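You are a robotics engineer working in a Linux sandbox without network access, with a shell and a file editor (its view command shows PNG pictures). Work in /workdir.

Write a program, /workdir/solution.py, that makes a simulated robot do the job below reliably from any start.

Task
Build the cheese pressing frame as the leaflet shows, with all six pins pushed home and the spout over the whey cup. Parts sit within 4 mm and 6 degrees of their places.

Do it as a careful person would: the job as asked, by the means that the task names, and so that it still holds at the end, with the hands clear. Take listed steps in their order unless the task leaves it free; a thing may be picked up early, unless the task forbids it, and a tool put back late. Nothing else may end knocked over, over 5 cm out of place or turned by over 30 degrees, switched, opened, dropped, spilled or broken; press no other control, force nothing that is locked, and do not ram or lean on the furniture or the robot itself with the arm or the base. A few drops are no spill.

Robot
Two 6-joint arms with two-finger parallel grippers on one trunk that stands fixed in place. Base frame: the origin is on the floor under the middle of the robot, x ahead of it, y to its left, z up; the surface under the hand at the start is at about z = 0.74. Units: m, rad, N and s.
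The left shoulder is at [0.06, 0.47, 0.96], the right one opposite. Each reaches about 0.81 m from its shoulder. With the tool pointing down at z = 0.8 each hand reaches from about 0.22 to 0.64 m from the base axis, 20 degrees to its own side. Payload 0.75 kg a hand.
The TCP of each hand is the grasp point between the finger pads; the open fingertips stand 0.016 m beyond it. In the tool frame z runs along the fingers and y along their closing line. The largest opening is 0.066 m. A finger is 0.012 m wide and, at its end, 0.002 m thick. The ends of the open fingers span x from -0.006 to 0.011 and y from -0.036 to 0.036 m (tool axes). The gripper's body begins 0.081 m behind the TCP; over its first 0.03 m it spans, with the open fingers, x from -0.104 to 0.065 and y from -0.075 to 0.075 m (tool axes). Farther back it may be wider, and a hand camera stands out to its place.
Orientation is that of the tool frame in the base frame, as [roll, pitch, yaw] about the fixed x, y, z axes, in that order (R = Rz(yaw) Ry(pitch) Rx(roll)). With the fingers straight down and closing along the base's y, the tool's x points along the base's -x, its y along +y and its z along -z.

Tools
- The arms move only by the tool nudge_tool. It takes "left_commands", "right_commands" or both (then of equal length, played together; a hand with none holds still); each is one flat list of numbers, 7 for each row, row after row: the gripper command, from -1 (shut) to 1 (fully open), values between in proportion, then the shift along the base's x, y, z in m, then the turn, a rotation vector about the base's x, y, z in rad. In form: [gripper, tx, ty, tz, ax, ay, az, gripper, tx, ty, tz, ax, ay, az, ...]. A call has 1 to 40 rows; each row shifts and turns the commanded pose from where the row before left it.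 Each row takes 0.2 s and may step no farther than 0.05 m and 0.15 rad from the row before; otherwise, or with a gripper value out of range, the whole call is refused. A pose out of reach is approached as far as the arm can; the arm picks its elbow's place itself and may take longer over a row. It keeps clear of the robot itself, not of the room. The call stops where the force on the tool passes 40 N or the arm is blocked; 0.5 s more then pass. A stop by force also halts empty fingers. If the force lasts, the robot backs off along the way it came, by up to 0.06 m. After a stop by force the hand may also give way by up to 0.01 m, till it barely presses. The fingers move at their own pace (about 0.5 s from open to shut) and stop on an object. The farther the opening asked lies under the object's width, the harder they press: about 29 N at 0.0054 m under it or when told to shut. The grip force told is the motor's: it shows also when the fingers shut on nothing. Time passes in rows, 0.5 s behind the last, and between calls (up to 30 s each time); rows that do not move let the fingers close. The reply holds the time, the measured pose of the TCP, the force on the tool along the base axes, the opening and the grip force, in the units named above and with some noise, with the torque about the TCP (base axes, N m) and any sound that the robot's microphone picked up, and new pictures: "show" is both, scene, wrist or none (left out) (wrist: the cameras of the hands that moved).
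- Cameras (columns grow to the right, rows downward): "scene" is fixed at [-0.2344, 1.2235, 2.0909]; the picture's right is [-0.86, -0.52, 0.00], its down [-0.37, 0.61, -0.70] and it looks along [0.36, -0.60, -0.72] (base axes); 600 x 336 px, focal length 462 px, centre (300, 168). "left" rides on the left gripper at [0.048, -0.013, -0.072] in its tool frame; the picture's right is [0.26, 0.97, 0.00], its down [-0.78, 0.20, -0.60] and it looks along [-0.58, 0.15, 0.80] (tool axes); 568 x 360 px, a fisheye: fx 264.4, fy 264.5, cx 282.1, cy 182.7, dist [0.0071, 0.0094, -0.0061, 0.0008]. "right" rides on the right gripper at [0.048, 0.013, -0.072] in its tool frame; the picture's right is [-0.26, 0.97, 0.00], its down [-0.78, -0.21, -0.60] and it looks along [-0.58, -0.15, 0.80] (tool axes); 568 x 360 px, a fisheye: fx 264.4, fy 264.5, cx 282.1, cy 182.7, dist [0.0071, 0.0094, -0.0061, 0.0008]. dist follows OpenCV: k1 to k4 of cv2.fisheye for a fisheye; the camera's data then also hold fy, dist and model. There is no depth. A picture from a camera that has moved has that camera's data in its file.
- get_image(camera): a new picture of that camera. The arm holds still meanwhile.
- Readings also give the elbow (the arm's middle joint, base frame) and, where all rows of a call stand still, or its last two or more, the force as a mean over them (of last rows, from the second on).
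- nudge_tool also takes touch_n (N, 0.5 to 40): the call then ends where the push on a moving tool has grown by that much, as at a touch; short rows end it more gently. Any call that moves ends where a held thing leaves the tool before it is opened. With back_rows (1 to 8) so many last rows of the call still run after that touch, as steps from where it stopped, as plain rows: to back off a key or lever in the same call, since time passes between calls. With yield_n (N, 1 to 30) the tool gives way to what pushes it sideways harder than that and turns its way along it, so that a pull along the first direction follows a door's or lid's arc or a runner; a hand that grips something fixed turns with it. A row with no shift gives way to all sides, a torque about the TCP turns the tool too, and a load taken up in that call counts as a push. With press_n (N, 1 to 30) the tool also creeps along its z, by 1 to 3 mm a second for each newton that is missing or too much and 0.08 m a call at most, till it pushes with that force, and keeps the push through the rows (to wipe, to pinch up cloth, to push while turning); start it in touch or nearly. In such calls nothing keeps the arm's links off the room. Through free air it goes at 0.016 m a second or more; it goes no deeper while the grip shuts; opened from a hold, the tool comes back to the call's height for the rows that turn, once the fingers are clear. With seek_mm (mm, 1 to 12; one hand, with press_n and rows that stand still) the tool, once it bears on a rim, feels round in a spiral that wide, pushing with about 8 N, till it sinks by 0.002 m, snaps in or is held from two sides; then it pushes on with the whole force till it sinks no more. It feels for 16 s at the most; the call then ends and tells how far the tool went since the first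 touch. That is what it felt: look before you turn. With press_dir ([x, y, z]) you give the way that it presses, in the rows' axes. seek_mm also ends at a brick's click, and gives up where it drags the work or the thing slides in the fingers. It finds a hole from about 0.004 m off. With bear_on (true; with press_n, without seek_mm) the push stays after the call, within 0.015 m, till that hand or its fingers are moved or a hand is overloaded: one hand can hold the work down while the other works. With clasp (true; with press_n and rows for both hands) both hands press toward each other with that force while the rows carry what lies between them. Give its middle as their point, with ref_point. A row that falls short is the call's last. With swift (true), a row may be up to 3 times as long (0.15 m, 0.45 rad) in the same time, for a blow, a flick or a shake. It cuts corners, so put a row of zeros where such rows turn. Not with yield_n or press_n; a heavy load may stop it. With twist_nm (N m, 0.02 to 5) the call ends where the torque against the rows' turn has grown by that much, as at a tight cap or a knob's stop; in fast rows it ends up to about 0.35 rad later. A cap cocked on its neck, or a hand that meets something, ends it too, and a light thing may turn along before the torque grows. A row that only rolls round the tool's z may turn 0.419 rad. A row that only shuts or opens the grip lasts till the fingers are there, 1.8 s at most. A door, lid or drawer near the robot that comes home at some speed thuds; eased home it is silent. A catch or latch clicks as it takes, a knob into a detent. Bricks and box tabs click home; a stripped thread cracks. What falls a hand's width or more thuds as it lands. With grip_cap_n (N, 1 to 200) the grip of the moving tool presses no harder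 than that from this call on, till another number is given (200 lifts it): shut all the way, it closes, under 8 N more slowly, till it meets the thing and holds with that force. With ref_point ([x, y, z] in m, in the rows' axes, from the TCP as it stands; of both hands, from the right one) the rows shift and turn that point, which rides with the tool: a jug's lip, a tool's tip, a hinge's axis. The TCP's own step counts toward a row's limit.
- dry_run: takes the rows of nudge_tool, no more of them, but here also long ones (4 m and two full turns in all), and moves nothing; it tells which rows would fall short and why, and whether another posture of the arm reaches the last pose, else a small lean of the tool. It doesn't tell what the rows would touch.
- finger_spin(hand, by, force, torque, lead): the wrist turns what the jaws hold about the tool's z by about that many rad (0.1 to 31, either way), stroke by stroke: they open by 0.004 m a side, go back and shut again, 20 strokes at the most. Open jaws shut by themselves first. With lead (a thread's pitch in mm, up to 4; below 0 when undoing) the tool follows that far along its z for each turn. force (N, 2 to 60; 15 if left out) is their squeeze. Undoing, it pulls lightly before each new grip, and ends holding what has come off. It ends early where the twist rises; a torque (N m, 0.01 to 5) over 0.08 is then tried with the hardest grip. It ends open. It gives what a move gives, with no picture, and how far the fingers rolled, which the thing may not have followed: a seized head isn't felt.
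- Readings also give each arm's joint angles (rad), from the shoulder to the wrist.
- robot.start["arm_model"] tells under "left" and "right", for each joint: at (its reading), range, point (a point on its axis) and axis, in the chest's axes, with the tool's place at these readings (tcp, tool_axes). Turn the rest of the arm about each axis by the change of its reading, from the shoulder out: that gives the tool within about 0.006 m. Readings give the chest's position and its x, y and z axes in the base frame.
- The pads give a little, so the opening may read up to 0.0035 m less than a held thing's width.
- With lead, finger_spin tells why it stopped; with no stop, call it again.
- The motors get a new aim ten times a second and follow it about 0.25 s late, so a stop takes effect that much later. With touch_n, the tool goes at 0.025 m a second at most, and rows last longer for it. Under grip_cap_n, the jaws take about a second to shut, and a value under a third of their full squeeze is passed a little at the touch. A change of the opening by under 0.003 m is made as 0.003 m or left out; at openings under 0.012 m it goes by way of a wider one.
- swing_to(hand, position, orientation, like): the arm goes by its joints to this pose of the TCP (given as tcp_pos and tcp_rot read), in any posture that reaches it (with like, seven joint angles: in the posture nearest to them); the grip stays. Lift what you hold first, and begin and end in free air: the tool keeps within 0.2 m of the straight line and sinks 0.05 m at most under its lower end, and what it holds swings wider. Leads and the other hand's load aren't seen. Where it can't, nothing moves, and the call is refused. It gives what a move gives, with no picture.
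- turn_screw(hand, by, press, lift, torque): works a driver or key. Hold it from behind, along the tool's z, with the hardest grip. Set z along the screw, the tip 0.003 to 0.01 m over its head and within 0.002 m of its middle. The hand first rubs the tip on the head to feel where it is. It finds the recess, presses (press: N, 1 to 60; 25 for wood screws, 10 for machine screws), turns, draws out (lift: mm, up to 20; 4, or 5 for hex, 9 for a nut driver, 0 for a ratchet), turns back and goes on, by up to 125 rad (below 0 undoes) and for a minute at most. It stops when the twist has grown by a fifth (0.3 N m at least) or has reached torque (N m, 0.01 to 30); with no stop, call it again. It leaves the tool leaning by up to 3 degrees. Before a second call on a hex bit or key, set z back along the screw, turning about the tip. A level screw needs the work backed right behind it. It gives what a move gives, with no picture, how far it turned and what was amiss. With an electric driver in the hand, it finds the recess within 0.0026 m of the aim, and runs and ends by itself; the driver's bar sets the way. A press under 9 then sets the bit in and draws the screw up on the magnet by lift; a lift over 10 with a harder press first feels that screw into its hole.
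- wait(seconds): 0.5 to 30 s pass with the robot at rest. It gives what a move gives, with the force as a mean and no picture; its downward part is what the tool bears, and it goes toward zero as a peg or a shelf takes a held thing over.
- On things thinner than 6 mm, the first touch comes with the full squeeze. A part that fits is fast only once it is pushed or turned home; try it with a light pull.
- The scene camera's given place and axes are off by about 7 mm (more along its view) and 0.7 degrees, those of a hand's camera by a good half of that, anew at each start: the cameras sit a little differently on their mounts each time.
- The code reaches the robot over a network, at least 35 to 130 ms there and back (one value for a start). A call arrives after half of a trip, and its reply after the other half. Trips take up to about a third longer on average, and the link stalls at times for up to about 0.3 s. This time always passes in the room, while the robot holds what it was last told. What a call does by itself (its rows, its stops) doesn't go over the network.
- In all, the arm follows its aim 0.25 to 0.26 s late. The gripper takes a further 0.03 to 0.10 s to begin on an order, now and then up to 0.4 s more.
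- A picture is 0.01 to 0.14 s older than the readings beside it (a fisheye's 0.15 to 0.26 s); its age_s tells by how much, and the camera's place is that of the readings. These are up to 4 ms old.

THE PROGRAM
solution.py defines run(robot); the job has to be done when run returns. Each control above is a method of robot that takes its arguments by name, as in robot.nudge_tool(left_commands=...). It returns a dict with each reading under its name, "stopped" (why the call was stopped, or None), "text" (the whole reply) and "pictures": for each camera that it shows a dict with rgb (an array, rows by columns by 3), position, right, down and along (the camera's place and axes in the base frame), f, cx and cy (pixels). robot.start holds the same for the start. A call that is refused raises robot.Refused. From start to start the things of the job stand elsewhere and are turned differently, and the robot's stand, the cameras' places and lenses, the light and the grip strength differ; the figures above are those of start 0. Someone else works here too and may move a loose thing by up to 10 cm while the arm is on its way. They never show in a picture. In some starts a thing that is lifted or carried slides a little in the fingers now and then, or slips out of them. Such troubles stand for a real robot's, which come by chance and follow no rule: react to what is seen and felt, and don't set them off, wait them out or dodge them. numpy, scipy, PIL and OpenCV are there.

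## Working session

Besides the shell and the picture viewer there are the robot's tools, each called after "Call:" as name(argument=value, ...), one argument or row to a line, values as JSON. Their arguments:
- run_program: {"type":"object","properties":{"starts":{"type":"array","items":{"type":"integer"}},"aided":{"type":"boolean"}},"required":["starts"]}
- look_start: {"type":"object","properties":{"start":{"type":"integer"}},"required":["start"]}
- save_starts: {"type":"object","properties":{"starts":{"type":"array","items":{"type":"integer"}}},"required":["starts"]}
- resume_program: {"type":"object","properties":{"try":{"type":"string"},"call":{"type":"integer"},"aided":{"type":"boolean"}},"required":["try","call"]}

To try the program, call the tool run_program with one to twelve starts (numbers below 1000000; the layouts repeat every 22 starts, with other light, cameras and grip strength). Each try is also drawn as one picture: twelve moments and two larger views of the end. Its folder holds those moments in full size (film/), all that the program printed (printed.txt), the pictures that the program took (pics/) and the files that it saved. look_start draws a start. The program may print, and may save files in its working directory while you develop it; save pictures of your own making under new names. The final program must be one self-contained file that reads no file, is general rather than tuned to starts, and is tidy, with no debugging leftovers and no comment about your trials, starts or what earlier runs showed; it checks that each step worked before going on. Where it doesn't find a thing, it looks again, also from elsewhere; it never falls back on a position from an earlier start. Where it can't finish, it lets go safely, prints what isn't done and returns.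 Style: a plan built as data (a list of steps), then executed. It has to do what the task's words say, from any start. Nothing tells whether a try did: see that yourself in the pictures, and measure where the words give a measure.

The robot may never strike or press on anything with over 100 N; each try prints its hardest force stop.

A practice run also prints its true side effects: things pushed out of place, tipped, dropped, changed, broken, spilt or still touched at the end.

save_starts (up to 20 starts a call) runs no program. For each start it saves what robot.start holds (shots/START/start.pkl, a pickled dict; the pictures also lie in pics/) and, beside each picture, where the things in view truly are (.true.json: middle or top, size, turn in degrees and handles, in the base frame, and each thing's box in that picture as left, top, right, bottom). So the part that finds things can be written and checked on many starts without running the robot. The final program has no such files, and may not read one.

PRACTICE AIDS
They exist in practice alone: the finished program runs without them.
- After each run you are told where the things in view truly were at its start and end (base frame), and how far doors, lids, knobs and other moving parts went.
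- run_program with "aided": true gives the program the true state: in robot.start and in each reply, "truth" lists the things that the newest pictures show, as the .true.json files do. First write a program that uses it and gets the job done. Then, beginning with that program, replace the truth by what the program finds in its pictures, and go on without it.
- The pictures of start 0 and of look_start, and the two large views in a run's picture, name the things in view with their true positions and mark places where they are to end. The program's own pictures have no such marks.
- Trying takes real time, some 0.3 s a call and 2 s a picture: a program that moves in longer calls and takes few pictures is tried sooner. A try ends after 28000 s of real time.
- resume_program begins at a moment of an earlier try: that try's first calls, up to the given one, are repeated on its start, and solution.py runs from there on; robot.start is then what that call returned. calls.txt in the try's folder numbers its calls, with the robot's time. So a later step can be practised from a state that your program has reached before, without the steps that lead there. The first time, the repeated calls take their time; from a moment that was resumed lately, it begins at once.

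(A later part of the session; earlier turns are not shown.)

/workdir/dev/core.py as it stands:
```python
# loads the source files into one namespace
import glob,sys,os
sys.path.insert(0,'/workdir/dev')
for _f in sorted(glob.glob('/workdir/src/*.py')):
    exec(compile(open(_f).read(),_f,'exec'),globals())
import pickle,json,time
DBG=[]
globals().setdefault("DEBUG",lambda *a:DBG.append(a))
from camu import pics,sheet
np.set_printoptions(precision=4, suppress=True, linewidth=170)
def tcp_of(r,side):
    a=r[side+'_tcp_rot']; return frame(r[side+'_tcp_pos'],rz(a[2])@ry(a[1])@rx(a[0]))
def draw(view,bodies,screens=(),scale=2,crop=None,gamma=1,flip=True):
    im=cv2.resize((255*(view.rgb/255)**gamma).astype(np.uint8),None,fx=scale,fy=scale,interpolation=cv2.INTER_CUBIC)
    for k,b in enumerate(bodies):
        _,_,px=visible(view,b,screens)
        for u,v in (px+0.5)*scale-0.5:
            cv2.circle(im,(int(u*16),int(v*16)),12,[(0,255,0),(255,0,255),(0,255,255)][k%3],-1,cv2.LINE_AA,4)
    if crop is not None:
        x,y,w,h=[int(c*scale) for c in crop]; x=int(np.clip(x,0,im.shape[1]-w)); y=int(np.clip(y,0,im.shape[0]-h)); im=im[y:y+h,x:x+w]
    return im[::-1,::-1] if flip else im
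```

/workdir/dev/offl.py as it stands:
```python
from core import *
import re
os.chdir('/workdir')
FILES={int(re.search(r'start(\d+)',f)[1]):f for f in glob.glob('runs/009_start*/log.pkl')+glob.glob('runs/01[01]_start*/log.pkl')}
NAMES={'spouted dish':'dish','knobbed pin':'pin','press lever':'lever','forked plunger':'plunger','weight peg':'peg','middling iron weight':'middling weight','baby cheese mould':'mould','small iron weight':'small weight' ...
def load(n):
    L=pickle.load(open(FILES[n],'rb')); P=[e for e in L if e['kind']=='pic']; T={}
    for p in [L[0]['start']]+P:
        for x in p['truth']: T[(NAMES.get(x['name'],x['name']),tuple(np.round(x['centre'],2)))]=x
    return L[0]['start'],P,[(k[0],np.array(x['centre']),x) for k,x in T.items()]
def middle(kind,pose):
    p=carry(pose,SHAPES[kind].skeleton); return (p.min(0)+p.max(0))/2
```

```bash
cd /workdir && cat src/h_finder.py
```

```text
# ---------------------------------------------------------------- finding things

# Colours as warmth, greenness and lightness (logarithms; the table sets the white balance): means and spreads.
COLOURS = {
    "white": ((0.0, 0.01, 0.3), (0.14, 0.07, 0.45)), "brown": ((0.53, 0.025, -0.3), (0.24, 0.06, 0.55)),
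    "pale": ((0.5, 0.1, 0.05), (0.24, 0.07, 0.3)), "cheese": ((0.4, 0.14, 0.15), (0.25, 0.1, 0.4)),
    "blue": ((-0.8, 0.0, -0.2), (0.24, 0.08, 0.42)), "yellow": ((0.88, 0.3, -0.4), (0.35, 0.14, 0.5)),
    "dark": ((-0.02, 0.01, -0.7), (0.14, 0.06, 0.35)), "red": ((0.87, -0.32, -0.25), (0.3, 0.14, 0.45)),
}
LYING = np.array([[0, 0, 1.0], [1, 0, 0], [0, 1, 0]])


def scattered(features, count):
    """Indices of rows that lie far apart."""
    chosen, apart = [], np.full(len(features), np.inf)
    for _ in range(min(count, len(features))):
        chosen.append(int(np.argmax(apart)))
        apart = np.minimum(apart, np.linalg.norm(features - features[chosen[-1]], axis=1))
    return chosen


class Kind:
    """How a kind of thing looks, and how it lies on the table."""

    def __init__(self, name, colour, sweep, rotation=np.eye(3), count=1, coloured=lambda x, y, z: True):
        """The sweep is the range of turns on the table, in degrees, that a search has to try."""
        self.name, self.shape, self.colour, self.sweep, self.count = name, SHAPES[name], colour, sweep * DEG, count
        low, high = self.shape.skeleton.min(0), self.shape.skeleton.max(0)
        points = np.random.default_rng(0).uniform(low - 9 * MM, high + 9 * MM, (12000, 3))
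        depth, painted = self.shape.distance(points), coloured(*points.T / MM)
        core, halo = points[painted & (depth < -1.2 * MM)], points[painted & (depth > 5 * MM) & (depth < 9 * MM)]
        self.core, self.halo = core[:40], halo[scattered(halo, 80)]
        turned = self.shape.skeleton @ rotation.T
        middle = (turned.min(0) + turned.max(0)) / 2
        self.resting = frame([-middle[0], -middle[1], -turned[:, 2].min()], rotation)

    def at(self, x, y, yaw):
        return frame([x, y, TABLE], rz(yaw)) @ self.resting

    def stencil(self):
        """Some of the level edges that show from above when it lies: their points and headings."""
        eye = carry(inverse(self.resting), [0.01, 0.02, 3.0])
        points, tangents = self.shape.edges(eye)
        keep = ~self.shape.hides(eye, points + self.resting[2, :3] * 0.6 * MM)
        points, tangents = carry(self.resting, points), tangents @ self.resting[:3, :3].T
        keep &= (np.abs(tangents[:, 2]) < 0.4) & (points[:, 2] > 0.5 * MM) & (points[:, 2] < 0.07)
        points, headings = points[keep], np.arctan2(tangents[keep, 1], tangents[keep, 0])
        chosen = scattered(np.column_stack([points, 0.01 * np.cos(2 * headings), 0.01 * np.sin(2 * headings)]), 48)
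        return points[chosen], headings[chosen]

    def yaws(self):
        reach = np.linalg.norm(self.stencil[0][:, :2], axis=1).max()
        count = max(1, int(self.sweep / min(0.006 / reach, 12 * DEG)))
        return (np.arange(count) / count - 0.5) * self.sweep

    def doubt(self, wide):
        """How far its pose may differ from a supposed one on the table. Pins and the peg may lie on other things."""
        height, tilt = {"pin": (6 * MM, 10 * DEG), "peg": (3 * MM, 0.5 * DEG)}.get(self.name, (0.3 * MM, 0.3 * DEG))
        return spread([wide, wide, height], [tilt, tilt, wide / MM * DEG])


KINDS = {kind.name: kind for kind in (
    Kind("base", "brown", 120, coloured=lambda x, y, z: (z < 18) & (x > -64)),
    Kind("pin rest", "white", 180), Kind("guide bar", "brown", 180), Kind("lever", "brown", 360),
    Kind("tall post", "pale", 360, LYING), Kind("short post", "pale", 360, LYING), Kind("plunger", "white", 360, LYING),
    Kind("dish", "white", 360), Kind("mould", "cheese", 0, coloured=lambda x, y, z: (z > 34) & (np.hypot(x, y) < 18)),
    Kind("follower", "blue", 0), Kind("cup", "yellow", 0), Kind("peg", "yellow", 0), Kind("large weight", "dark", 0),
    Kind("middling weight", "dark", 0), Kind("small weight", "dark", 0),
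    Kind("pin", "red", 360, count=6, coloured=lambda x, y, z: x < -2),
)}


class Overhead:
    """A view laid flat at a few levels, telling how near each cell is to an edge of each heading."""

    CELL, HEADINGS, BORDER = 3 * MM, 12, 56
    LEVELS = np.array([5, 11, 18, 27, 40, 58]) * MM

    def __init__(self, shot):
        self.shot, self.view = shot, shot.view
        centre = self.view.pose[:2, 3] + 0.3 * self.view.pose[:2, 2]
        self.xs, self.ys = (np.arange(max(c - 0.38, low), min(c + 0.38, high), self.CELL)
                            for c, low, high in zip(centre, (0.1, -0.75), (0.95, 0.8)))
        self.grid = np.stack(np.meshgrid(self.xs, self.ys, [TABLE], indexing="ij"), -1)[:, :, 0]
        self.pixels = [self.view.project(self.grid + EZ * level) for level in self.LEVELS]
        self.nearness, self.likeness = functools.cache(self._nearness), functools.cache(self._likeness)

    def _nearness(self, level):
        view, pixels = self.view, self.pixels[level]
        along_x, along_y = np.gradient(pixels, axis=(0, 1))
        area = np.abs(along_x[..., 0] * along_y[..., 1] - along_x[..., 1] * along_y[..., 0])
        distances = view.lookup(view.chamfer().transpose(1, 2, 0), pixels)
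        maps = []
        for angle in np.arange(self.HEADINGS) * np.pi / self.HEADINGS:
            tangent = np.cos(angle) * along_x + np.sin(angle) * along_y
            bins = np.rint(np.arctan2(tangent[..., :1], -tangent[..., 1:]) / np.pi * View.BINS).astype(int) % View.BINS
            width = np.maximum(0.8 * area / (np.linalg.norm(tangent, axis=-1) + 1e-9), 1.1)
            maps.append(np.exp(-0.5 * (np.take_along_axis(distances, bins, 2)[..., 0] / width) ** 2))
        maps = np.array(maps, np.float32)
        return np.pad((maps - 0.5 * maps.mean(0)) * view.shows(pixels), ((0, 0), (self.BORDER,) * 2, (self.BORDER,) * 2))

    def _likeness(self, level, colour):
        pixels = self.pixels[level]
        return np.pad((self.shot.likeness(pixels, colour) * self.view.shows(pixels)).astype(np.float32), self.BORDER)

    def propose(self, kind, count):
        """The best few poses for a kind of thing lying on the table."""
        (points, headings), core = kind.stencil, carry(kind.resting, kind.core[:16])
        levels, core_levels = (np.abs(p[:, 2:] - self.LEVELS).argmin(1) for p in (points, core))
        rows, columns = self.grid.shape[:2]
        best, best_yaw = np.zeros((rows, columns), np.float32), np.zeros((rows, columns))
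        for yaw in kind.yaws():
            cells, core_cells = (np.rint(p @ rz(yaw)[:2].T / self.CELL).astype(int) + self.BORDER for p in (points, core))
            bins = np.rint((headings + yaw) / np.pi * self.HEADINGS).astype(int) % self.HEADINGS
            edge = sum(self.nearness(level)[k, i:i + rows, j:j + columns] for level, k, (i, j) in zip(levels, bins, cells))
            fill = sum(self.likeness(level, kind.colour)[i:i + rows, j:j + columns] for level, (i, j) in zip(core_levels, core_cells))
            score = edge / len(points) * np.minimum(fill / len(core) / 0.4, 1)
            best_yaw[score > best] = yaw
            np.maximum(best, score, out=best)
        for _ in range(count):
            i, j = np.unravel_index(np.argmax(best), best.shape)
            if best[i, j] < 0.18:
                return
            best[max(i - 3, 0):i + 4, max(j - 3, 0):j + 4] = 0
            yield kind.at(self.xs[i], self.ys[j], best_yaw[i, j])


@dataclass(eq=False)
class Candidate:
    """A thing that a picture seems to show."""
    kind: Kind
    start: np.ndarray
    found: Fit
    whole: float
    merit: float

    @property
    def pose(self):
        return nudged(self.start, self.found.step)


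class Shot:
    """A picture of a hand's camera, taken at the pose that the belief holds, and what can be learned from it."""

    def __init__(self, belief, side, picture):
        self.belief, self.side, self.view = belief, side, View(picture)
        limb = belief.limbs[side]
        belief.move(side, limb.joints_at(self.view.pose))
        self.open = self.view.free.copy()
        self._mask_fingers()
        red, green, blue = np.log(self.view.smooth + 10).transpose(2, 0, 1)
        self.tones = np.dstack([red - blue, green - (red + blue) / 2, (red + green + blue) / 3])
        table = (self.beyond > 0) & (red - blue < -0.12) & (np.abs(self.tones[..., 1]) < 0.12) & (blue > 4.5)
        self.clipped = self.view.smooth.max(2) > 247
        if table.sum() > 6000:
            limb.table_tone[2] = np.median(self.tones[table, 2])
        if (table & ~self.clipped).sum() > 6000:
            limb.table_tone[:2] = np.median(self.tones[table & ~self.clipped, :2], axis=0)
        self.tones -= (limb.table_tone - (-0.31, 0.03, 0)) * (0.6, 0.6, 1)

    def _mask_fingers(self):
        limb, view = self.belief.limbs[self.side], self.view
        view.pose = limb.mount
        grid = np.stack(np.meshgrid(np.arange(0.5, view.width, 2), np.arange(0.5, view.height, 2)), -1)
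        eye = limb.mount[:3, 3]
        hidden = finger_shape(limb.gap).hides(eye, eye + 0.2 * view.rays(grid.reshape(-1, 2)), 0.6 * MM)
        hidden = cv2.resize(hidden.reshape(grid.shape[:2]).astype(np.uint8), (view.width, view.height))
        self.beyond = self.open & (1 - hidden)
        self.refresh()

    def refresh(self, thing=None):
        """Brings the view up to the belief. Only a thing in this hand can lie in front of the fingers."""
        self.view.pose = self.belief.camera(self.side)
        self.view.free = self.open if thing is not None and thing.holder == self.side else self.beyond

    def screens(self, but=None):
        belief = self.belief
        bodies = [Body(thing.shape, belief.pose(thing)) for thing in belief.things if thing is not but and not thing.lost]
        if but is not None and but.holder == self.side:
            bodies.append(belief.hand_bodies(self.side)[0])
        return bodies + belief.hand_bodies(other_side(self.side)) + belief.table.fixtures

    def likeness(self, pixels, colour):
        """How well pixels match a colour. Overexposed ones may be paler."""
        (mean, wide), tones = np.array(COLOURS[colour]), self.view.lookup(self.tones, pixels)
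        plain, pale = ((((tones - mean * fade) / wide) ** 2).sum(-1) for fade in (1, np.array([0.5, 0.7, 1])))
        return np.exp(-0.5 * np.where(self.view.lookup(self.clipped, pixels), np.minimum(plain, pale), plain))

    def well_placed(self, thing_pose, shape):
        """Whether the camera is near enough to a thing, and high enough over it, to judge what it is."""
        ray = self.view.pose[:3, 3] - carry(thing_pose, shape.ball[0])
        return np.linalg.norm(ray) < 0.46 and unit(ray)[2] > 0.72

    def _in_sight(self, points, screens, margin=0.0):
        seen, eye = self.view.shows(self.view.project(points)), self.view.pose[:3, 3]
        for screen in screens:
            into = inverse(screen.pose)
            seen &= ~screen.shape.hides(carry(into, eye), carry(into, points), margin)
        return seen

    def colouring(self, kind, pose, screens):
        """How much of the thing is in sight, how well that has its colour, and how much the colour spills over."""
        body = Body(kind.shape, pose)
        screens = in_the_way(self.view, body, screens)
        core, halo = carry(pose, kind.core), carry(pose, kind.halo)
        seen = self._in_sight(core, screens)
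        fill = self.likeness(self.view.project(core[seen]), kind.colour).mean() if seen.any() else 0.0
        whole = min(seen.mean(), self.view.shows(self.view.project(carry(pose, kind.shape.skeleton))).mean())
        beside = self._in_sight(2 * halo - self.view.pose[:3, 3], screens + [body], 3 * MM)
        spill = np.sort(self.likeness(self.view.project(halo[beside]), kind.colour))[-3:].mean() if beside.any() else 0.0
        return whole, fill, spill

    def map_table(self):
        """Notes where the picture shows the bare table."""
        table = self.belief.table
        self.refresh()
        pixels = self.view.project(table.grid)
        warmth, greenness, lightness = self.view.lookup(self.tones, pixels).transpose(2, 0, 1)
        near = self.view.shows(pixels) & (np.linalg.norm(table.grid - self.view.pose[:3, 3], axis=2) < 0.6)
        table.seen |= near
        table.bare |= near & (warmth < -0.13) & (np.abs(greenness - 0.02) < 0.08) & (lightness > -0.4)
        for base in self.belief.of_kind("base"):
            table.place_fixtures(base.pose[:3, 3])

    def calibrate(self):
        """Finds the camera's place on the hand from the edges of the fingers."""
        belief, limb = self.belief, self.belief.limbs[self.side]
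        self.view.free = self.open
        slopes = belief.tool_slopes(self.side) - belief.camera_slopes(self.side, limb.tool()[:3, 3])
        found = fit(self.view, belief.hand_bodies(self.side)[0], belief.doubt(slopes), [], belief.rng)
        if found and found.agreement > 0.6:
            belief.absorb(slopes, found.information, found.pull, spread(0.3 * MM, 0.4 * DEG))
        self._mask_fingers()

    def learn(self, thing, found):
        belief, origin = self.belief, self.belief.pose(thing)[:3, 3]
        floor = 0.05 * MM + 0.0012 * np.linalg.norm(origin - self.view.pose[:3, 3])
        belief.absorb(belief.slopes(thing) - belief.camera_slopes(self.side, origin), found.information, found.pull,
                      spread(floor, floor / thing.shape.ball[1]))
        thing.sightings += 1

    def track(self, thing, slack=None):
        """Fits a known thing, if need be with some slack, and learns from it. True if it shows, False if it should but does not."""
        belief, pose, kind = self.belief, self.belief.pose(thing), KINDS[thing.kind]
        self.refresh(thing)
        prior = belief.doubt(belief.slopes(thing) - belief.camera_slopes(self.side, pose[:3, 3]))
        loose = not (thing.holder or thing.fitted or thing.kind == "base")
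        slacks = [np.zeros((6, 6))] + ([slack] * 2 if slack is not None else [kind.doubt(4 * MM)] * loose)
        screens, fits, verdict = self.screens(thing), [], None
        for slack in slacks:
            found = fit(self.view, Body(thing.shape, pose), prior + slack, screens, belief.rng)
            if found is None or found.extent < 12:
                break
            whole, fill, _ = self.colouring(kind, nudged(pose, found.step), screens)
            surprise = found.step @ np.linalg.solve(prior + slack, found.step)
            if found.weakest > 0.3 and surprise < 40 and (fill > 0.08 or whole < 0.3 or not loose):
                fits.append((found.agreement - 0.06 * slack.any(), found, slack))
            verdict = False if whole >= 0.8 or loose and found.extent > 60 and found.agreement < 0.22 else None
            if fits and fits[-1][0] > 0.62 or loose and verdict is None:
                break
        merit, found, slack = max(fits, key=lambda one: one[0], default=(0, None, None))
        if merit < (0.46 if thing.holder or len(slacks) > 2 else 0.54):
            return verdict
        belief.loosen(thing, slack)
        self.learn(thing, found)
        return True

    def track_all(self, slacks):
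        """Fits all things, the large and sure ones first, and returns what track() says of each."""
        things = [thing for thing in self.belief.things if not thing.lost]
        things.sort(key=lambda thing: (thing.kind != "base", thing in slacks, -thing.shape.ball[1]))
        return {thing: self.track(thing, slacks.get(thing)) for thing in things}

    def candidates(self, overhead, kind):
        belief, screens = self.belief, self.screens()
        for pose in overhead.propose(kind, 2 * kind.count + 1):
            if belief.occupied(kind.name, pose):
                continue
            camera = belief.doubt(belief.camera_slopes(self.side, pose[:3, 3]))
            found = fit(self.view, Body(kind.shape, pose), camera + kind.doubt(30 * MM), screens, belief.rng,
                        camera + kind.doubt(2.5 * MM))
            if found and found.extent > 14:
                whole, fill, spill = self.colouring(kind, nudged(pose, found.step), screens)
                merit = found.agreement - 1.5 * max(0.62 - found.weakest, 0) - max(0.45 - fill, 0) - 0.25 * max(spill - 0.4, 0) * (kind.name not in FIXED)
                yield Candidate(kind, pose, found, whole, merit)

    def discover(self, names, merit=0.66, whole=0.96):
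        """Looks for missing things of these kinds and adds those that show clearly."""
        belief = self.belief
        self.refresh()
        names = [name for name in names if belief.missing(name)]
        overhead = Overhead(self) if names else None
        found = [one for name in names for one in self.candidates(overhead, KINDS[name])]
        claimed = []
        for one in sorted(found, key=lambda one: -(one.merit - 0.5) * one.found.extent):
            name = one.kind.name
            if one.merit < merit - 0.08 or not belief.missing(name) or belief.occupied(name, one.pose, claimed):
                continue
            plain = one.whole >= whole and self.well_placed(one.pose, one.kind.shape)
            if one.merit > merit and (one.whole > 0.6 if name in FIXED else plain):
                thing = belief.add(name, one.start, one.kind.doubt(30 * MM))
                self.learn(thing, one.found)
            else:
                claimed.append(Body(one.kind.shape, one.pose))
                belief.hints.append(one)
        self.refresh()
```

```bash
cd /workdir && python - <<'E'
import pickle,glob
f=sorted(glob.glob('shots/*/start.pkl'))[0]
s=pickle.load(open(f,'rb'))
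for j in s['arm_model']['left']['joints'] if isinstance(s['arm_model']['left'],dict) and 'joints' in s['arm_model']['left'] else [s['arm_model']['left']]: print(j)
E
cat /tmp/c.py; cat dev/plan1.py; cat dev/lg.py | head -60; cat src/d_view.py
```

```text
{'at': [0.91001, 0.29932, 0.0, 1.35525, 0.00052, 1.50081, 0.9053], 'range': [[-3.05433, 3.05433], [-1.81514, 1.22173], [0.0, 0.0], [0.03491, 3.10669], [-3.05433, 3.05433], [-1.8326, 2.19911], [-3.05433, 3.05433]], 'point': [[0.06, 0.47, -0.048], [0.06, 0.47, 0.0], [0.06, 0.47, 0.0], [0.1492, 0.3552, 0.2691], [0.2715, 0.1979, 0.2524], [0.3327, 0.1192, 0.244], [0.3317, 0.1203, 0.1393]], 'axis': [[0.0, 0.0, -1.0], [0.7896, 0.6137, 0.0], [0.0, 0.0, 0.0], [0.7896, 0.6137, 0.0], [-0.6115, 0.7868, 0.0837], [0.7895, 0.6137, -0.0005], [0.0088, -0.0106, 0.9999]], 'slides': [False, False, False, False, False, False, False], 'tcp': [0.331, 0.1213, 0.0443], 'tool_axes': [[-1.0, 0.0039, 0.0081], [0.004, 0.9999, 0.0106], [-0.008, 0.0106, -0.9999]]}
import sys; sys.path.insert(0,'/workdir/dev')
from lg import *
s=shop_at('039',204); b=s.belief
np.set_printoptions(precision=2,suppress=True,linewidth=200)
t=b.of_kind('cup')[0]; sc=Scene(b,'left',(t,),True); l=b.limbs['left']; print(l.offsets)
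for g in grips_at((0,0,20),EX,-EZ,43.4,10,{43:0,46:0,50:0}):
    poses,op=stations(t.pose@GRIPS['cup'][1]@g.tool,Berth(t.pose)); st,J=strains(l,poses); ks=np.argsort(-J[:,0,2])[:3]
    print(np.degrees(np.arccos(-g.tool[2,2])).round(),g.tool[2,0].round(2))
    for k in ks: print('   ',J[k,0]-l.offsets,J[k,3]-l.offsets,st[k].max().round(1),[(x.min()*1e3).round(1).item() for x in sc.room(J[k],0.06)])
# offline plan-level flow with teleporting skills
from plan0 import *
class Fake(Workshop):
    def __init__(s,b): s.belief=b; s.parts={'base':b.of_kind('base')[0]}; s.hands={}; s.out=[]
    def find(s,*a): pass
    def recover(s): s.out.append('!!')
    def next_move(s,step):
        m=super().next_move(step); s.m=m; return m
    def take(s,t,pick,lift=True):
        t.pose=inverse(pick.grip.tool); t.holder=pick.side; t.grip=pick.grip; s.out.append(f"{t.kind[:2]}{pick.side[0].upper()}{'>' if s.m.spot else ''}{s.m.cost:.1f}")
    def put(s,t,spot): t.pose=spot.pose; t.holder=None; s.belief.lay_pins()
    def fit(s,t,step):
        seat=s.seat(step)
        if step.until and leaves_room(t.holder,t.grip):
            l=s.belief.limbs[t.holder]; l.joints=l.chain.solve(seat.pose@t.grip.tool)[0]-l.offsets; l.gap=0.01; s.parts[step.name]=t; s.out.append(f'(y{t.grip.tool[1,3]*1e3:.0f},z{t.grip.tool[1,2]:.1f},x{t.grip.tool[1,0]:.1f})')
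        elif step.until: t.holder=None; t.pose=seat.pose@frame([0,0,0.0017],rx(0.17)); s.out.append('tip')
        else: s.release(t,step)
    def release(s,t,step): t.holder=None; t.pose=s.seat(step).pose; t.fitted=True; s.parts[step.name]=t
if __name__=='__main__':
  for n in map(int,sys.argv[1:]):
    b=full(n); s=Fake(b); s.TRIES=5; t0=time.time()
    try:
        with contextlib.redirect_stdout(None): s.work()
    except Hopeless as e: s.out.append(str(e))
    print(n,' '.join(s.out),round(time.time()-t0),flush=True)
from core import *
import glob,zlib,types
os.chdir('/workdir')
def log(r): return pickle.load(open(glob.glob(f'runs/{r}*/log.pkl')[0],'rb'))['log']
def pic(L,c):
    p=dict(next(e for e in L if e['kind']=='get_image' and e['call']==c)['pic']); p['rgb']=cv2.imdecode(p['rgb'],1); return p
def snap(L,c): return next(e for e in L if e['kind']=='snap' and e['call']==c)
def overlay(L,c,scale=1,crop=None,lines=True,focus=None,size=(240,180),gamma=0.85):
    s=snap(L,c); v=View(pic(L,c)); v.pose=s['camera']
    B=[Body(SHAPES[k],p) for k,p,r,h in s['things']]; H=[Body(finger_shape(g),t) for t,g in s['tools'].values()]
    if focus is not None:
        k,p,*_=next((t for t in s['things'] if t[3]),None) if focus[0]=='held' else min((t for t in s['things'] if t[0]==focus[0]),key=lambda t:np.linalg.norm(t[1][:3,3]-v.pose[:3,3]))
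        px=v.project(carry(p,np.array(focus[1])*MM)); crop=(px[0]-size[0]/2,px[1]-size[1]/2,*size)
    return np.ascontiguousarray(draw(v,B+H if lines else [],B+H,scale=scale,crop=crop,gamma=gamma))
def belief_at(L,c):
    g={}; exec(open('dev/tail.py').read().split('def brief')[0],globals())
    st=dict(L[0]['start']); st['pictures']={s:dict(rgb=np.zeros((8,8,3)),f=1,cx=0,cy=0,position=[0,0,0],right=EX,down=EY,along=EZ) for s in SIDES}
    shop=Workshop(types.SimpleNamespace(start=st)); unpack(shop,snap(L,c)['before'] if not isinstance(c,bytes) else c); return shop
if __name__=='__main__':
    # lg.py RUN calls... [s=scale] [raw] [f=kind:x,y,z] [w=W,H]
    L=log(sys.argv[1]); o=dict(a.split('=') for a in sys.argv[2:] if '=' in a); C=[int(a) for a in sys.argv[2:] if a.isdigit()]
    f=o.get('f'); f=f and (f.split(':')[0].replace('_',' '),eval(f.split(':')[1]) if ':' in f else (0,0,0))
    ims=[overlay(L,c,float(o.get('s',2 if f else 1)),lines=l,focus=f,size=eval(o.get('w','240,180'))) for l in ((False,) if 'raw' in sys.argv else (False,True) if 'both' in sys.argv else (True,)) for c in C]
    sheet(ims,'v/a.png',int(o.get('c',min(len(ims),len(C) if 'both' in sys.argv and len(C)>1 else 3 if f else 2))),C*2)
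def shop_at(r,c):
    d=pickle.load(open(glob.glob(f'runs/{r}*/log.pkl')[0],'rb')); return belief_at(d['log'],d['ck'][c])


# ---------------------------------------------------------------- pictures

class View:
    """A picture with its lens, the supposed pose of its camera, and the edges found in it."""

    BINS = 8

    def __init__(self, picture):
        self.rgb = np.asarray(picture["rgb"])[..., :3].astype(np.float32)
        self.height, self.width = self.rgb.shape[:2]
        self.focal = np.array([picture["f"], picture.get("fy", picture["f"])], float)
        self.centre = np.array([picture["cx"], picture["cy"]], float)
        self.dist = np.array(picture["dist"], float) if picture.get("model") == "fisheye" else None
        u, _, v = np.linalg.svd(np.array([picture["right"], picture["down"], picture["along"]], float).T)
        self.pose = frame(picture["position"], u @ v)
        self.smooth = cv2.GaussianBlur(self.rgb, (0, 0), 0.6)
        self.free = np.zeros((self.height, self.width), np.uint8)
        self.free[2:-2, 2:-2] = 1
        if self.dist is not None:
            rows, columns = np.indices(self.free.shape)
            self.free[np.hypot(columns - self.centre[0], rows - self.centre[1]) > 0.48 * self.width] = 0
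        self._chamfer = None

    def pixels(self, points):
        """Pixel positions of points given in the camera's frame."""
        points = np.asarray(points, float)
        if self.dist is None:
            return points[..., :2] / np.maximum(points[..., 2:], 1e-6) * self.focal + self.centre
        r = np.hypot(points[..., 0], points[..., 1]) + 1e-12
        angle = np.arctan2(r, points[..., 2])
        square, (a, b, c, d) = np.minimum(angle ** 2, 2.0), self.dist
        bent = angle * (1 + square * (a + square * (b + square * (c + square * d))))
        return points[..., :2] * (bent / r)[..., None] * self.focal + self.centre

    def project(self, points):
        return self.pixels(carry(inverse(self.pose), points))

    def rays(self, pixels):
        flat = (np.asarray(pixels, float) - self.centre) / self.focal
        r = np.linalg.norm(flat, axis=-1, keepdims=True) + 1e-12
        angle = np.arctan(r)
        if self.dist is not None:
            angle, (a, b, c, d) = r, self.dist
            for _ in range(6):
                square = angle ** 2
                angle = r / (1 + square * (a + square * (b + square * (c + square * d))))
        return np.concatenate([flat / r * np.sin(angle), np.cos(angle)], -1) @ self.pose[:3, :3].T

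    def on_level(self, pixels, z):
        rays = self.rays(pixels)
        return self.pose[:3, 3] + rays * ((z - self.pose[2, 3]) / np.minimum(rays[..., 2:], -1e-3))

    def lookup(self, image, pixels):
        index = np.rint(pixels).astype(int)
        return image[np.clip(index[..., 1], 0, self.height - 1), np.clip(index[..., 0], 0, self.width - 1)]

    def shows(self, pixels):
        return self.lookup(self.free, pixels) > 0

    def chamfer(self):
        """For each direction of an edge's normal, the distance of every pixel to such an edge."""
        if self._chamfer is None:
            soft = cv2.GaussianBlur(self.rgb, (0, 0), 1.0)
            gx, gy = cv2.Sobel(soft, -1, 1, 0) / 8, cv2.Sobel(soft, -1, 0, 1) / 8
            xx, yy, xy = (gx * gx).sum(2), (gy * gy).sum(2), (gx * gy).sum(2)
            angle = np.arctan2(2 * xy, xx - yy) / 2
            size = 16 * np.sqrt((xx + yy + np.hypot(xx - yy, 2 * xy)) / 2)
            edge = cv2.Canny((size * np.cos(angle)).astype(np.int16), (size * np.sin(angle)).astype(np.int16),
                             16 * 3.0, 16 * 6.0, L2gradient=True) > 0
            maps = []
            for k in range(self.BINS):
                fits = np.abs(wrap(2 * (angle - k * np.pi / self.BINS))) < 2 * 22 * DEG
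                maps.append(cv2.distanceTransform(1 - (edge & fits).astype(np.uint8), cv2.DIST_L2, 5))
            self._chamfer = np.array(maps)
        return self._chamfer

    def edge_offsets(self, pixels, normals, reach):
        """Along each normal, the offset of the likeliest edge within about the reach, and its strength."""
        steps = np.arange(-np.ceil(2 * reach + 2), np.ceil(2 * reach + 2) + 0.25, 0.5)
        tangents = normals[:, ::-1] * [1, -1]
        profile = 0
        for aside in (-1.2, 0, 1.2):
            at = ((pixels + aside * tangents)[:, None] + steps[:, None] * normals[:, None]).astype(np.float32)
            profile = profile + cv2.remap(self.smooth, at[..., 0], at[..., 1], cv2.INTER_CUBIC,
                                          borderMode=cv2.BORDER_REPLICATE) / 3
        slope = np.linalg.norm(profile[:, 2:] - profile[:, :-2], axis=2)
        left, middle, right = slope[:, :-2], slope[:, 1:-1], slope[:, 2:]
        offsets = steps[2:-2] + 0.25 * np.clip((right - left) / (2 * middle - left - right + 1e-6), -1, 1)
        strength = np.where((middle >= left) & (middle > right), middle ** 2 / (middle ** 2 + 7.0 ** 2), 0)
        best = np.argmax(strength * np.sqrt(middle) * np.exp(-0.5 * (offsets / reach) ** 2), axis=1)
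        index = np.arange(len(pixels))
        return offsets[index, best], strength[index, best]


@dataclass(eq=False)
class Body:
    """A shape at a pose in the base frame."""
    shape: Shape
    pose: np.ndarray


@dataclass
class Trace:
    """The visible edges of a body in a view."""
    points: np.ndarray      # in the body's frame
    pixels: np.ndarray
    normals: np.ndarray
    slopes: np.ndarray      # pixel motion for a motion of the point in the base frame
    weights: np.ndarray

    def motion(self, world, origin):
        """Pixel motion for a step (shift and turn about the origin) of the points."""
        return np.concatenate([self.slopes, np.cross((world - origin)[:, None], self.slopes)], axis=2)


def visible(view, body, screens=()):
    """Points, tangents and pixels of the body's edges that nothing hides from the camera."""
    eye = view.pose[:3, 3]
    own_eye = carry(inverse(body.pose), eye)
    points, tangents = body.shape.edges(own_eye)
    pixels = view.project(carry(body.pose, points))
    keep = view.shows(pixels)
    keep[keep] = ~body.shape.hides(own_eye, points[keep])
    for screen in screens:
        if screen is not body and keep.any():
            to_screen = inverse(screen.pose)
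            keep[keep] = ~screen.shape.hides(carry(to_screen, eye), carry(to_screen @ body.pose, points[keep]), 0.1 * MM)
    return points[keep], tangents[keep], pixels[keep]


def trace(view, body, screens=()):
    points, tangents, pixels = visible(view, body, screens)
    world = carry(body.pose, points)
    slopes = np.stack([view.project(world + 1e-5 * axis) - pixels for axis in np.eye(3)], axis=2) / 1e-5
    along = np.einsum("nij,nj->ni", slopes, tangents @ body.pose[:3, :3].T)
    normals = unit(along[:, ::-1] * [1, -1])
    weights = np.minimum(np.linalg.norm(along, axis=1) * body.shape.spacing * MM / 3, 1)
    if len(points) > 1:
        i, j = cKDTree(pixels).query_pairs(4.0, output_type="ndarray").T
        apart = np.abs(((pixels[i] - pixels[j]) * normals[i]).sum(1))
        crowded = (np.abs((normals[i] * normals[j]).sum(1)) > 0.95) & (apart > 0.5) & (apart < 2.5)
        weights[np.union1d(i[crowded], j[crowded])] *= 0.25
    return Trace(points, pixels, normals, slopes, weights)


def search(view, edges, motion, cov, rng, tries=1500):
    """The step, drawn from a prior, that lays traced edges best onto those of the picture, and its score."""
    pick = rng.choice(len(edges.weights), min(220, len(edges.weights)), replace=False)
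    pixels, motion, weights = edges.pixels[pick], motion[pick], edges.weights[pick] + 0.05
    bins = np.rint(np.arctan2(*edges.normals[pick].T[::-1]) / np.pi * View.BINS).astype(int) % View.BINS
    chamfer = view.chamfer()
    metric = np.einsum("nia,nib->ab", motion, motion) / len(pick)
    precision = np.linalg.inv(cov)
    width = max(np.sqrt(np.trace(metric @ cov)) / 3.5, 1.0)
    steps = rng.standard_normal((tries, len(cov))) @ np.linalg.cholesky(cov).T * 1.3
    steps[0] = 0
    while True:
        at = np.rint(pixels + np.einsum("nia,ha->hni", motion, steps, optimize=True)).astype(int)
        columns, rows = np.clip(at[..., 0], 0, view.width - 1), np.clip(at[..., 1], 0, view.height - 1)
        close = np.where(view.free[rows, columns] > 0, np.exp(-0.5 * (chamfer[bins, rows, columns] / width) ** 2), 0.3)
        scores = close @ weights / weights.sum() - 0.004 * ((steps @ precision) * steps).sum(1)
        order = np.argsort(-scores)
        if width < 0.9:
            return steps[order[0]], scores[order[0]]
        best = steps[order[:tries // 40]]
        jitter = np.linalg.cholesky(np.linalg.inv(precision + 3 * metric / width ** 2))
        steps = np.vstack([best, best[rng.integers(len(best), size=tries // 2)]
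                           + rng.standard_normal((tries // 2, len(cov))) @ jitter.T])
        width *= 0.72


def measure(view, edges, reach):
    """Offsets of the picture's edges from the traced ones, with weights that shut out stray matches."""
    offsets, strength = view.edge_offsets(edges.pixels, edges.normals, reach)
    return offsets, edges.weights * strength / (1 + (offsets / (0.6 * reach)) ** 2) ** 2


def agreement(view, edges, sections):
    """The share of the traced edges that the picture shows: over all, and in the worst section of the body."""
    offsets, strength = view.edge_offsets(edges.pixels, edges.normals, 1.0)
    shown = edges.weights * strength * np.exp(-0.5 * offsets ** 2)
    section = np.linalg.norm(edges.points[:, None] - sections, axis=2).argmin(1)
    share = shown.sum() / edges.weights.sum()
    return share, ((np.bincount(section, shown) + 1.5 * share) / (np.bincount(section, edges.weights) + 1.5)).min()


@dataclass
class Fit:
    """How a body's edges fit a picture: the step to the best pose, and what the picture says about such steps."""
    step: np.ndarray
    information: np.ndarray
    pull: np.ndarray
    agreement: float
    weakest: float
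    extent: float


def in_the_way(view, body, bodies):
    """Those bodies that may stand between the camera and this one."""
    def cone(one):
        centre, radius = one.shape.ball
        ray = carry(one.pose, centre) - view.pose[:3, 3]
        length = np.linalg.norm(ray)
        return ray / length, np.arcsin(radius / length) if radius < length else np.pi, length - radius, length + radius

    ray, angle, _, far = cone(body)
    cones = [(other, *cone(other)) for other in bodies if other is not body]
    return [other for other, way, wide, near, _ in cones if near < far and np.arccos(np.clip(way @ ray, -1, 1)) < angle + wide]


def fit(view, body, prior, bodies, rng, doubt=None):
    """Fits a body whose pose has the given covariance. The search for it spans the doubt, if that is given."""
    screens = in_the_way(view, body, bodies)
    edges = trace(view, body, screens)
    if edges.weights.sum() < 4:
        return None
    doubt = prior if doubt is None else doubt
    motion = edges.motion(carry(body.pose, edges.points), body.pose[:3, 3])
    blur = np.sqrt(np.einsum("nia,ab,nib->", motion, doubt, motion) / len(motion))
    step = search(view, edges, motion, doubt, rng, 3000 if blur > 15 else 1200)[0] if blur > 1.2 else np.zeros(6)
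    precision = np.linalg.inv(prior)
    for reach in (2.5, 2.0, 1.5, 1.2, 1.2):
        pose = nudged(body.pose, step)
        edges = trace(view, Body(body.shape, pose), screens)
        if edges.weights.sum() < 4:
            return None
        offsets, weights = measure(view, edges, reach)
        slopes = np.einsum("ni,nia->na", edges.normals, edges.motion(carry(pose, edges.points), pose[:3, 3]))
        weighted = slopes.T * weights / 0.9 ** 2
        information, pull = weighted @ slopes, weighted @ (offsets + slopes @ step)
        step = np.linalg.solve(information + precision, pull)
    return Fit(step, information, pull, *agreement(view, edges, body.shape.sections), edges.weights.sum())
```

```bash
cd /workdir && ls shots | sort -n | tr '\n' ' '; echo; ls runs | tail -22 | tr '\n' ' '; echo; ls shots/22 shots/22/pics; head -c 900 shots/22/pics/000_scene.true.json; cat dev/plan0.py; cat /tmp/plan1.txt | tail -n +8
```

```text
0 1 2 3 4 5 6 7 8 9 10 11 12 13 14 15 16 17 18 19 
018_start33 019_start33 020_start33 021_start33 022_start33 023_start33 024_start33 025_start33 026_start33 027_start33 028_start33 029_start33 030_start33 031_start33 032_start33 033_start33 034_start33 035_start33 036_start33 037_start44 038_start47 039_start48 
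from offl import *
def full(n):
    b,T=pickle.load(open(f'dev/bel{n}.pkl','rb')); b.table.beyond=[]; b.table.mark_edge()
    off=[(t.kind,min((middle(t.kind,t.pose)-x[1] for x in T if x[0]==t.kind),key=np.linalg.norm)) for t in b.things if any(x[0]==t.kind for x in T)]
    m=np.median([o for k,o in off],0)
    for k,c,x in T:
        if k in KINDS and b.missing(k) and all(np.linalg.norm(middle(k,t.pose)-c-m)>0.02 for t in b.of_kind(k)):
            yaw=np.radians(x['yaw']+90*(x['tilt']!=90))
            b.add(k,KINDS[k].at(*(c+m)[:2],yaw),spread(MM,DEG))
    for t in b.of_kind('pin'):
        t.pose[2,3]-=min(0,carry(t.pose,t.shape.skeleton)[:,2].min()-TABLE)
    return b
SEATS=[('short post',(0,-85,18.4),EZ,37),('tall post',(0,85,18.4),EZ,37),('pin',(-16.5,-85,40),-EX,40),('pin',(-16.5,85,40),-EX,40),('cup',(-96.7,0,1),EZ,6),('dish',(0,0,18.4),EZ,6),('mould',(0,0,22.4),EZ,16),('follower',(0,0,64.3),EZ,18),('guide bar',(0,0,133.2),EZ,80),('pin',(-10.6,-85,160.6),-EX,40),('pin',(-10.6,85,160.6),-EX,40),('plunger',(0,0,94.3),EZ,57),('lever',(0,0,187.5),EZ,26),('pin',(-10.6,85,199),-EX,40),('pin',(-9.7,0,198.3),-EX,40),('peg',(0,-150.2,193),EZ,15),('large weight',(0,-150.2,212),EZ,62),('middling weight',(0,-150.2,228),EZ,46),('small weight',(0,-150.2,244),EZ,30)]
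def tilt(g): return round(float(np.degrees(np.arccos(abs(g.tool[2,2])))))
if __name__=='__main__':
  for n in map(int,sys.argv[1:]):
    b=full(n); base=b.of_kind('base')[0]; out=[]; t0=time.time()
    for kind,at,way,depth in SEATS:
        things=[t for t in b.of_kind(kind) if not t.fitted]
        if not things: out.append(kind[:2]+'?'); continue
        seat=Berth(base.pose@frame(np.array(at)*MM),base.pose[:3,:3]@way,depth*MM,tuple(t for t in b.things if t.fitted or t is base))
        P=[Planner(b,t) for t in things]; fit_=P[0].fittings(seat)
        m=min((p.direct(fit_) for p in P),key=lambda m:m.cost)
        if m.cost>RELAY_COST+0.8:
            p=min(P,key=lambda p:min([h.cost+g.cost for s in p.picks for g,h in p.picks[s].items()],default=9)); m=min(m,p.relay(fit_),key=lambda m:m.cost)
        if m.pick is None: out.append(f"{kind[:3].upper()}:FAIL(p{sum(map(len,p.picks.values()))},f{sum(map(len,fit_.values()))})")
        else: out.append(f"{kind[:2]}{m.pick.side[0].upper()}{'>' if m.spot else ''}{m.cost:.1f}")
        m.thing.pose=seat.pose; m.thing.fitted=True
    print(n,' '.join(out),round(time.time()-t0),flush=True)ls: cannot access 'shots/22': No such file or directory
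ls: cannot access 'shots/22/pics': No such file or directory
head: cannot open 'shots/22/pics/000_scene.true.json' for reading: No such file or directory
```

Call:
save_starts(
  starts=[902,903,904,905,906,907,908,909,910,911,912,913,914,915,916,917,918,919,920,921],
)

```text
shots/902: start.pkl, pics/000_scene.true.json, pics/000_right.true.json, pics/000_left.true.json
shots/903: start.pkl, pics/000_scene.true.json, pics/000_right.true.json, pics/000_left.true.json
shots/904: start.pkl, pics/000_scene.true.json, pics/000_right.true.json, pics/000_left.true.json
shots/905: start.pkl, pics/000_scene.true.json, pics/000_right.true.json, pics/000_left.true.json
shots/906: start.pkl, pics/000_scene.true.json, pics/000_right.true.json, pics/000_left.true.json
shots/907: start.pkl, pics/000_scene.true.json, pics/000_right.true.json, pics/000_left.true.json
shots/908: start.pkl, pics/000_scene.true.json, pics/000_right.true.json, pics/000_left.true.json
shots/909: start.pkl, pics/000_scene.true.json, pics/000_right.true.json, pics/000_left.true.json
shots/910: start.pkl, pics/000_scene.true.json, pics/000_right.true.json, pics/000_left.true.json
shots/911: start.pkl, pics/000_scene.true.json, pics/000_right.true.json, pics/000_left.true.json
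shots/912: start.pkl, pics/000_scene.true.json, pics/000_right.true.json, pics/000_left.true.json
shots/913: start.pkl, pics/000_scene.true.json, pics/000_right.true.json, pics/000_left.true.json
shots/914: start.pkl, pics/000_scene.true.json, pics/000_right.true.json, pics/000_left.true.json
shots/915: start.pkl, pics/000_scene.true.json, pics/000_right.true.json, pics/000_left.true.json
shots/916: start.pkl, pics/000_scene.true.json, pics/000_right.true.json, pics/000_left.true.json
shots/917: start.pkl, pics/000_scene.true.json, pics/000_right.true.json, pics/000_left.true.json
shots/918: start.pkl, pics/000_scene.true.json, pics/000_right.true.json, pics/000_left.true.json
shots/919: start.pkl, pics/000_scene.true.json, pics/000_right.true.json, pics/000_left.true.json
shots/920: start.pkl, pics/000_scene.true.json, pics/000_right.true.json, pics/000_left.true.json
shots/921: start.pkl, pics/000_scene.true.json, pics/000_right.true.json, pics/000_left.true.json
```

```bash
cd /workdir && ls shots/0 shots/0/pics; head -c 1200 shots/0/pics/*scene.true.json; cat dev/offl.py | head -40
```

```text
shots/0:
pics
start.pkl

shots/0/pics:
000_left.json
000_left.png
000_left.true.json
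000_right.json
000_right.png
000_right.true.json
000_scene.json
000_scene.png
000_scene.true.json
{"time_s": 0.0, "things": [{"name": "tall post", "centre": [0.635, 0.468, 0.753], "size": [0.026, 0.026, 0.195], "yaw": 73.0, "tilt": 90, "foot_top_z": [0.74, 0.766], "box": [181, 192, 228, 226]}, {"name": "short post", "centre": [0.543, 0.527, 0.753], "size": [0.026, 0.026, 0.155], "yaw": 86.0, "tilt": 90, "foot_top_z": [0.74, 0.766], "box": [197, 213, 231, 247]}, {"name": "spouted dish", "centre": [0.581, -0.124, 0.754], "size": [0.1, 0.136, 0.029], "yaw": -11.0, "tilt": 0, "foot_top_z": [0.74, 0.769], "box": [283, 114, 308, 136]}, {"name": "baby cheese mould", "centre": [0.631, -0.345, 0.77], "size": [0.076, 0.076, 0.06], "yaw": -77.0, "tilt": 0, "foot_top_z": [0.74, 0.8], "box": [304, 83, 315, 100]}, {"name": "blue follower", "centre": [0.457, -0.01, 0.755], "size": [0.067, 0.067, 0.03], "yaw": -85.0, "tilt": 0, "foot_top_z": [0.74, 0.77], "box": [301, 144, 316, 157]}, {"name": "guide bar", "centre": [0.437, 0.454, 0.749], "size": [0.22, 0.038, 0.018], "yaw": -80.0, "tilt": 0, "foot_top_z": [0.74, 0.758], "box": [232, 204, 267, 255]}, {"name": "forked plunger", "centre": [0.335, 0.548, 0.75], "size": [0.02, 0.02, 0.119], "yaw": -122.0, "tilt": 90, "foot_top_z": [0.74, 0.76], "bfrom core import *
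import re
os.chdir('/workdir')
FILES={int(re.search(r'start(\d+)',f)[1]):f for f in glob.glob('runs/009_start*/log.pkl')+glob.glob('runs/01[01]_start*/log.pkl')}
NAMES={'spouted dish':'dish','knobbed pin':'pin','press lever':'lever','forked plunger':'plunger','weight peg':'peg','middling iron weight':'middling weight','baby cheese mould':'mould','small iron weight':'small weight','large iron weight':'large weight','blue follower':'follower','whey cup':'cup'}
def load(n):
    L=pickle.load(open(FILES[n],'rb')); P=[e for e in L if e['kind']=='pic']; T={}
    for p in [L[0]['start']]+P:
        for x in p['truth']: T[(NAMES.get(x['name'],x['name']),tuple(np.round(x['centre'],2)))]=x
    return L[0]['start'],P,[(k[0],np.array(x['centre']),x) for k,x in T.items()]
def middle(kind,pose):
    p=carry(pose,SHAPES[kind].skeleton); return (p.min(0)+p.max(0))/2
```

```bash
cd /workdir && cat > /tmp/d.py <<'E'
import json,glob,numpy as np
def T(n):
    d={}
    for f in glob.glob(f'shots/{n}/pics/*.true.json'):
        for x in json.load(open(f))['things']: d[(x['name'],tuple(np.round(x['centre'],2)))]=x
    return list(d.values())
for n in range(20):
    row=[]
    for m in (n,n+902):
        r=[]
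        for x in T(m):
            c=np.array(x['centre'][:2]); d=min(np.linalg.norm(c-[0.06,s*0.47]) for s in (1,-1))
            if d>0.66: r.append(f"{x['name'].split()[-1] if 'weight' not in x['name'] else x['name'][:9]}{d:.3f}")
        row.append(' '.join(sorted(r)))
    print(n,' | '.join(row))
a,b=T(4),T(906)
for x in a[:6]:
    y=[y for y in b if y['name']==x['name']][0]; print(x['name'],x['centre'],y['centre'],x['yaw'],y['yaw'])
E
python /tmp/d.py
```

```text
0  | 
1 mould0.745 | mould0.745
2  | 
3 lever0.668 | lever0.668
4 lever0.677 | lever0.677
5 dish0.665 | dish0.665
6 lever0.672 mould0.727 | lever0.672 mould0.727
7 mould0.680 | mould0.680
8  | 
9  | 
10  | 
11  | 
12  | 
13  | 
14  | 
15 dish0.684 | dish0.684
16 dish0.675 large iro0.722 | dish0.675 large iro0.722
17  | 
18  | 
19 dish0.697 | dish0.697
tall post [0.622, 0.377, 0.753] [0.622, 0.377, 0.753] 78.0 78.0
short post [0.496, 0.315, 0.753] [0.496, 0.315, 0.753] 69.0 69.0
spouted dish [0.578, -0.209, 0.754] [0.578, -0.209, 0.754] 6.0 6.0
baby cheese mould [0.594, -0.483, 0.77] [0.594, -0.483, 0.77] 137.0 137.0
blue follower [0.457, -0.167, 0.755] [0.457, -0.167, 0.755] -84.0 -84.0
guide bar [0.416, 0.354, 0.749] [0.416, 0.354, 0.749] -90.0 -90.0
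```

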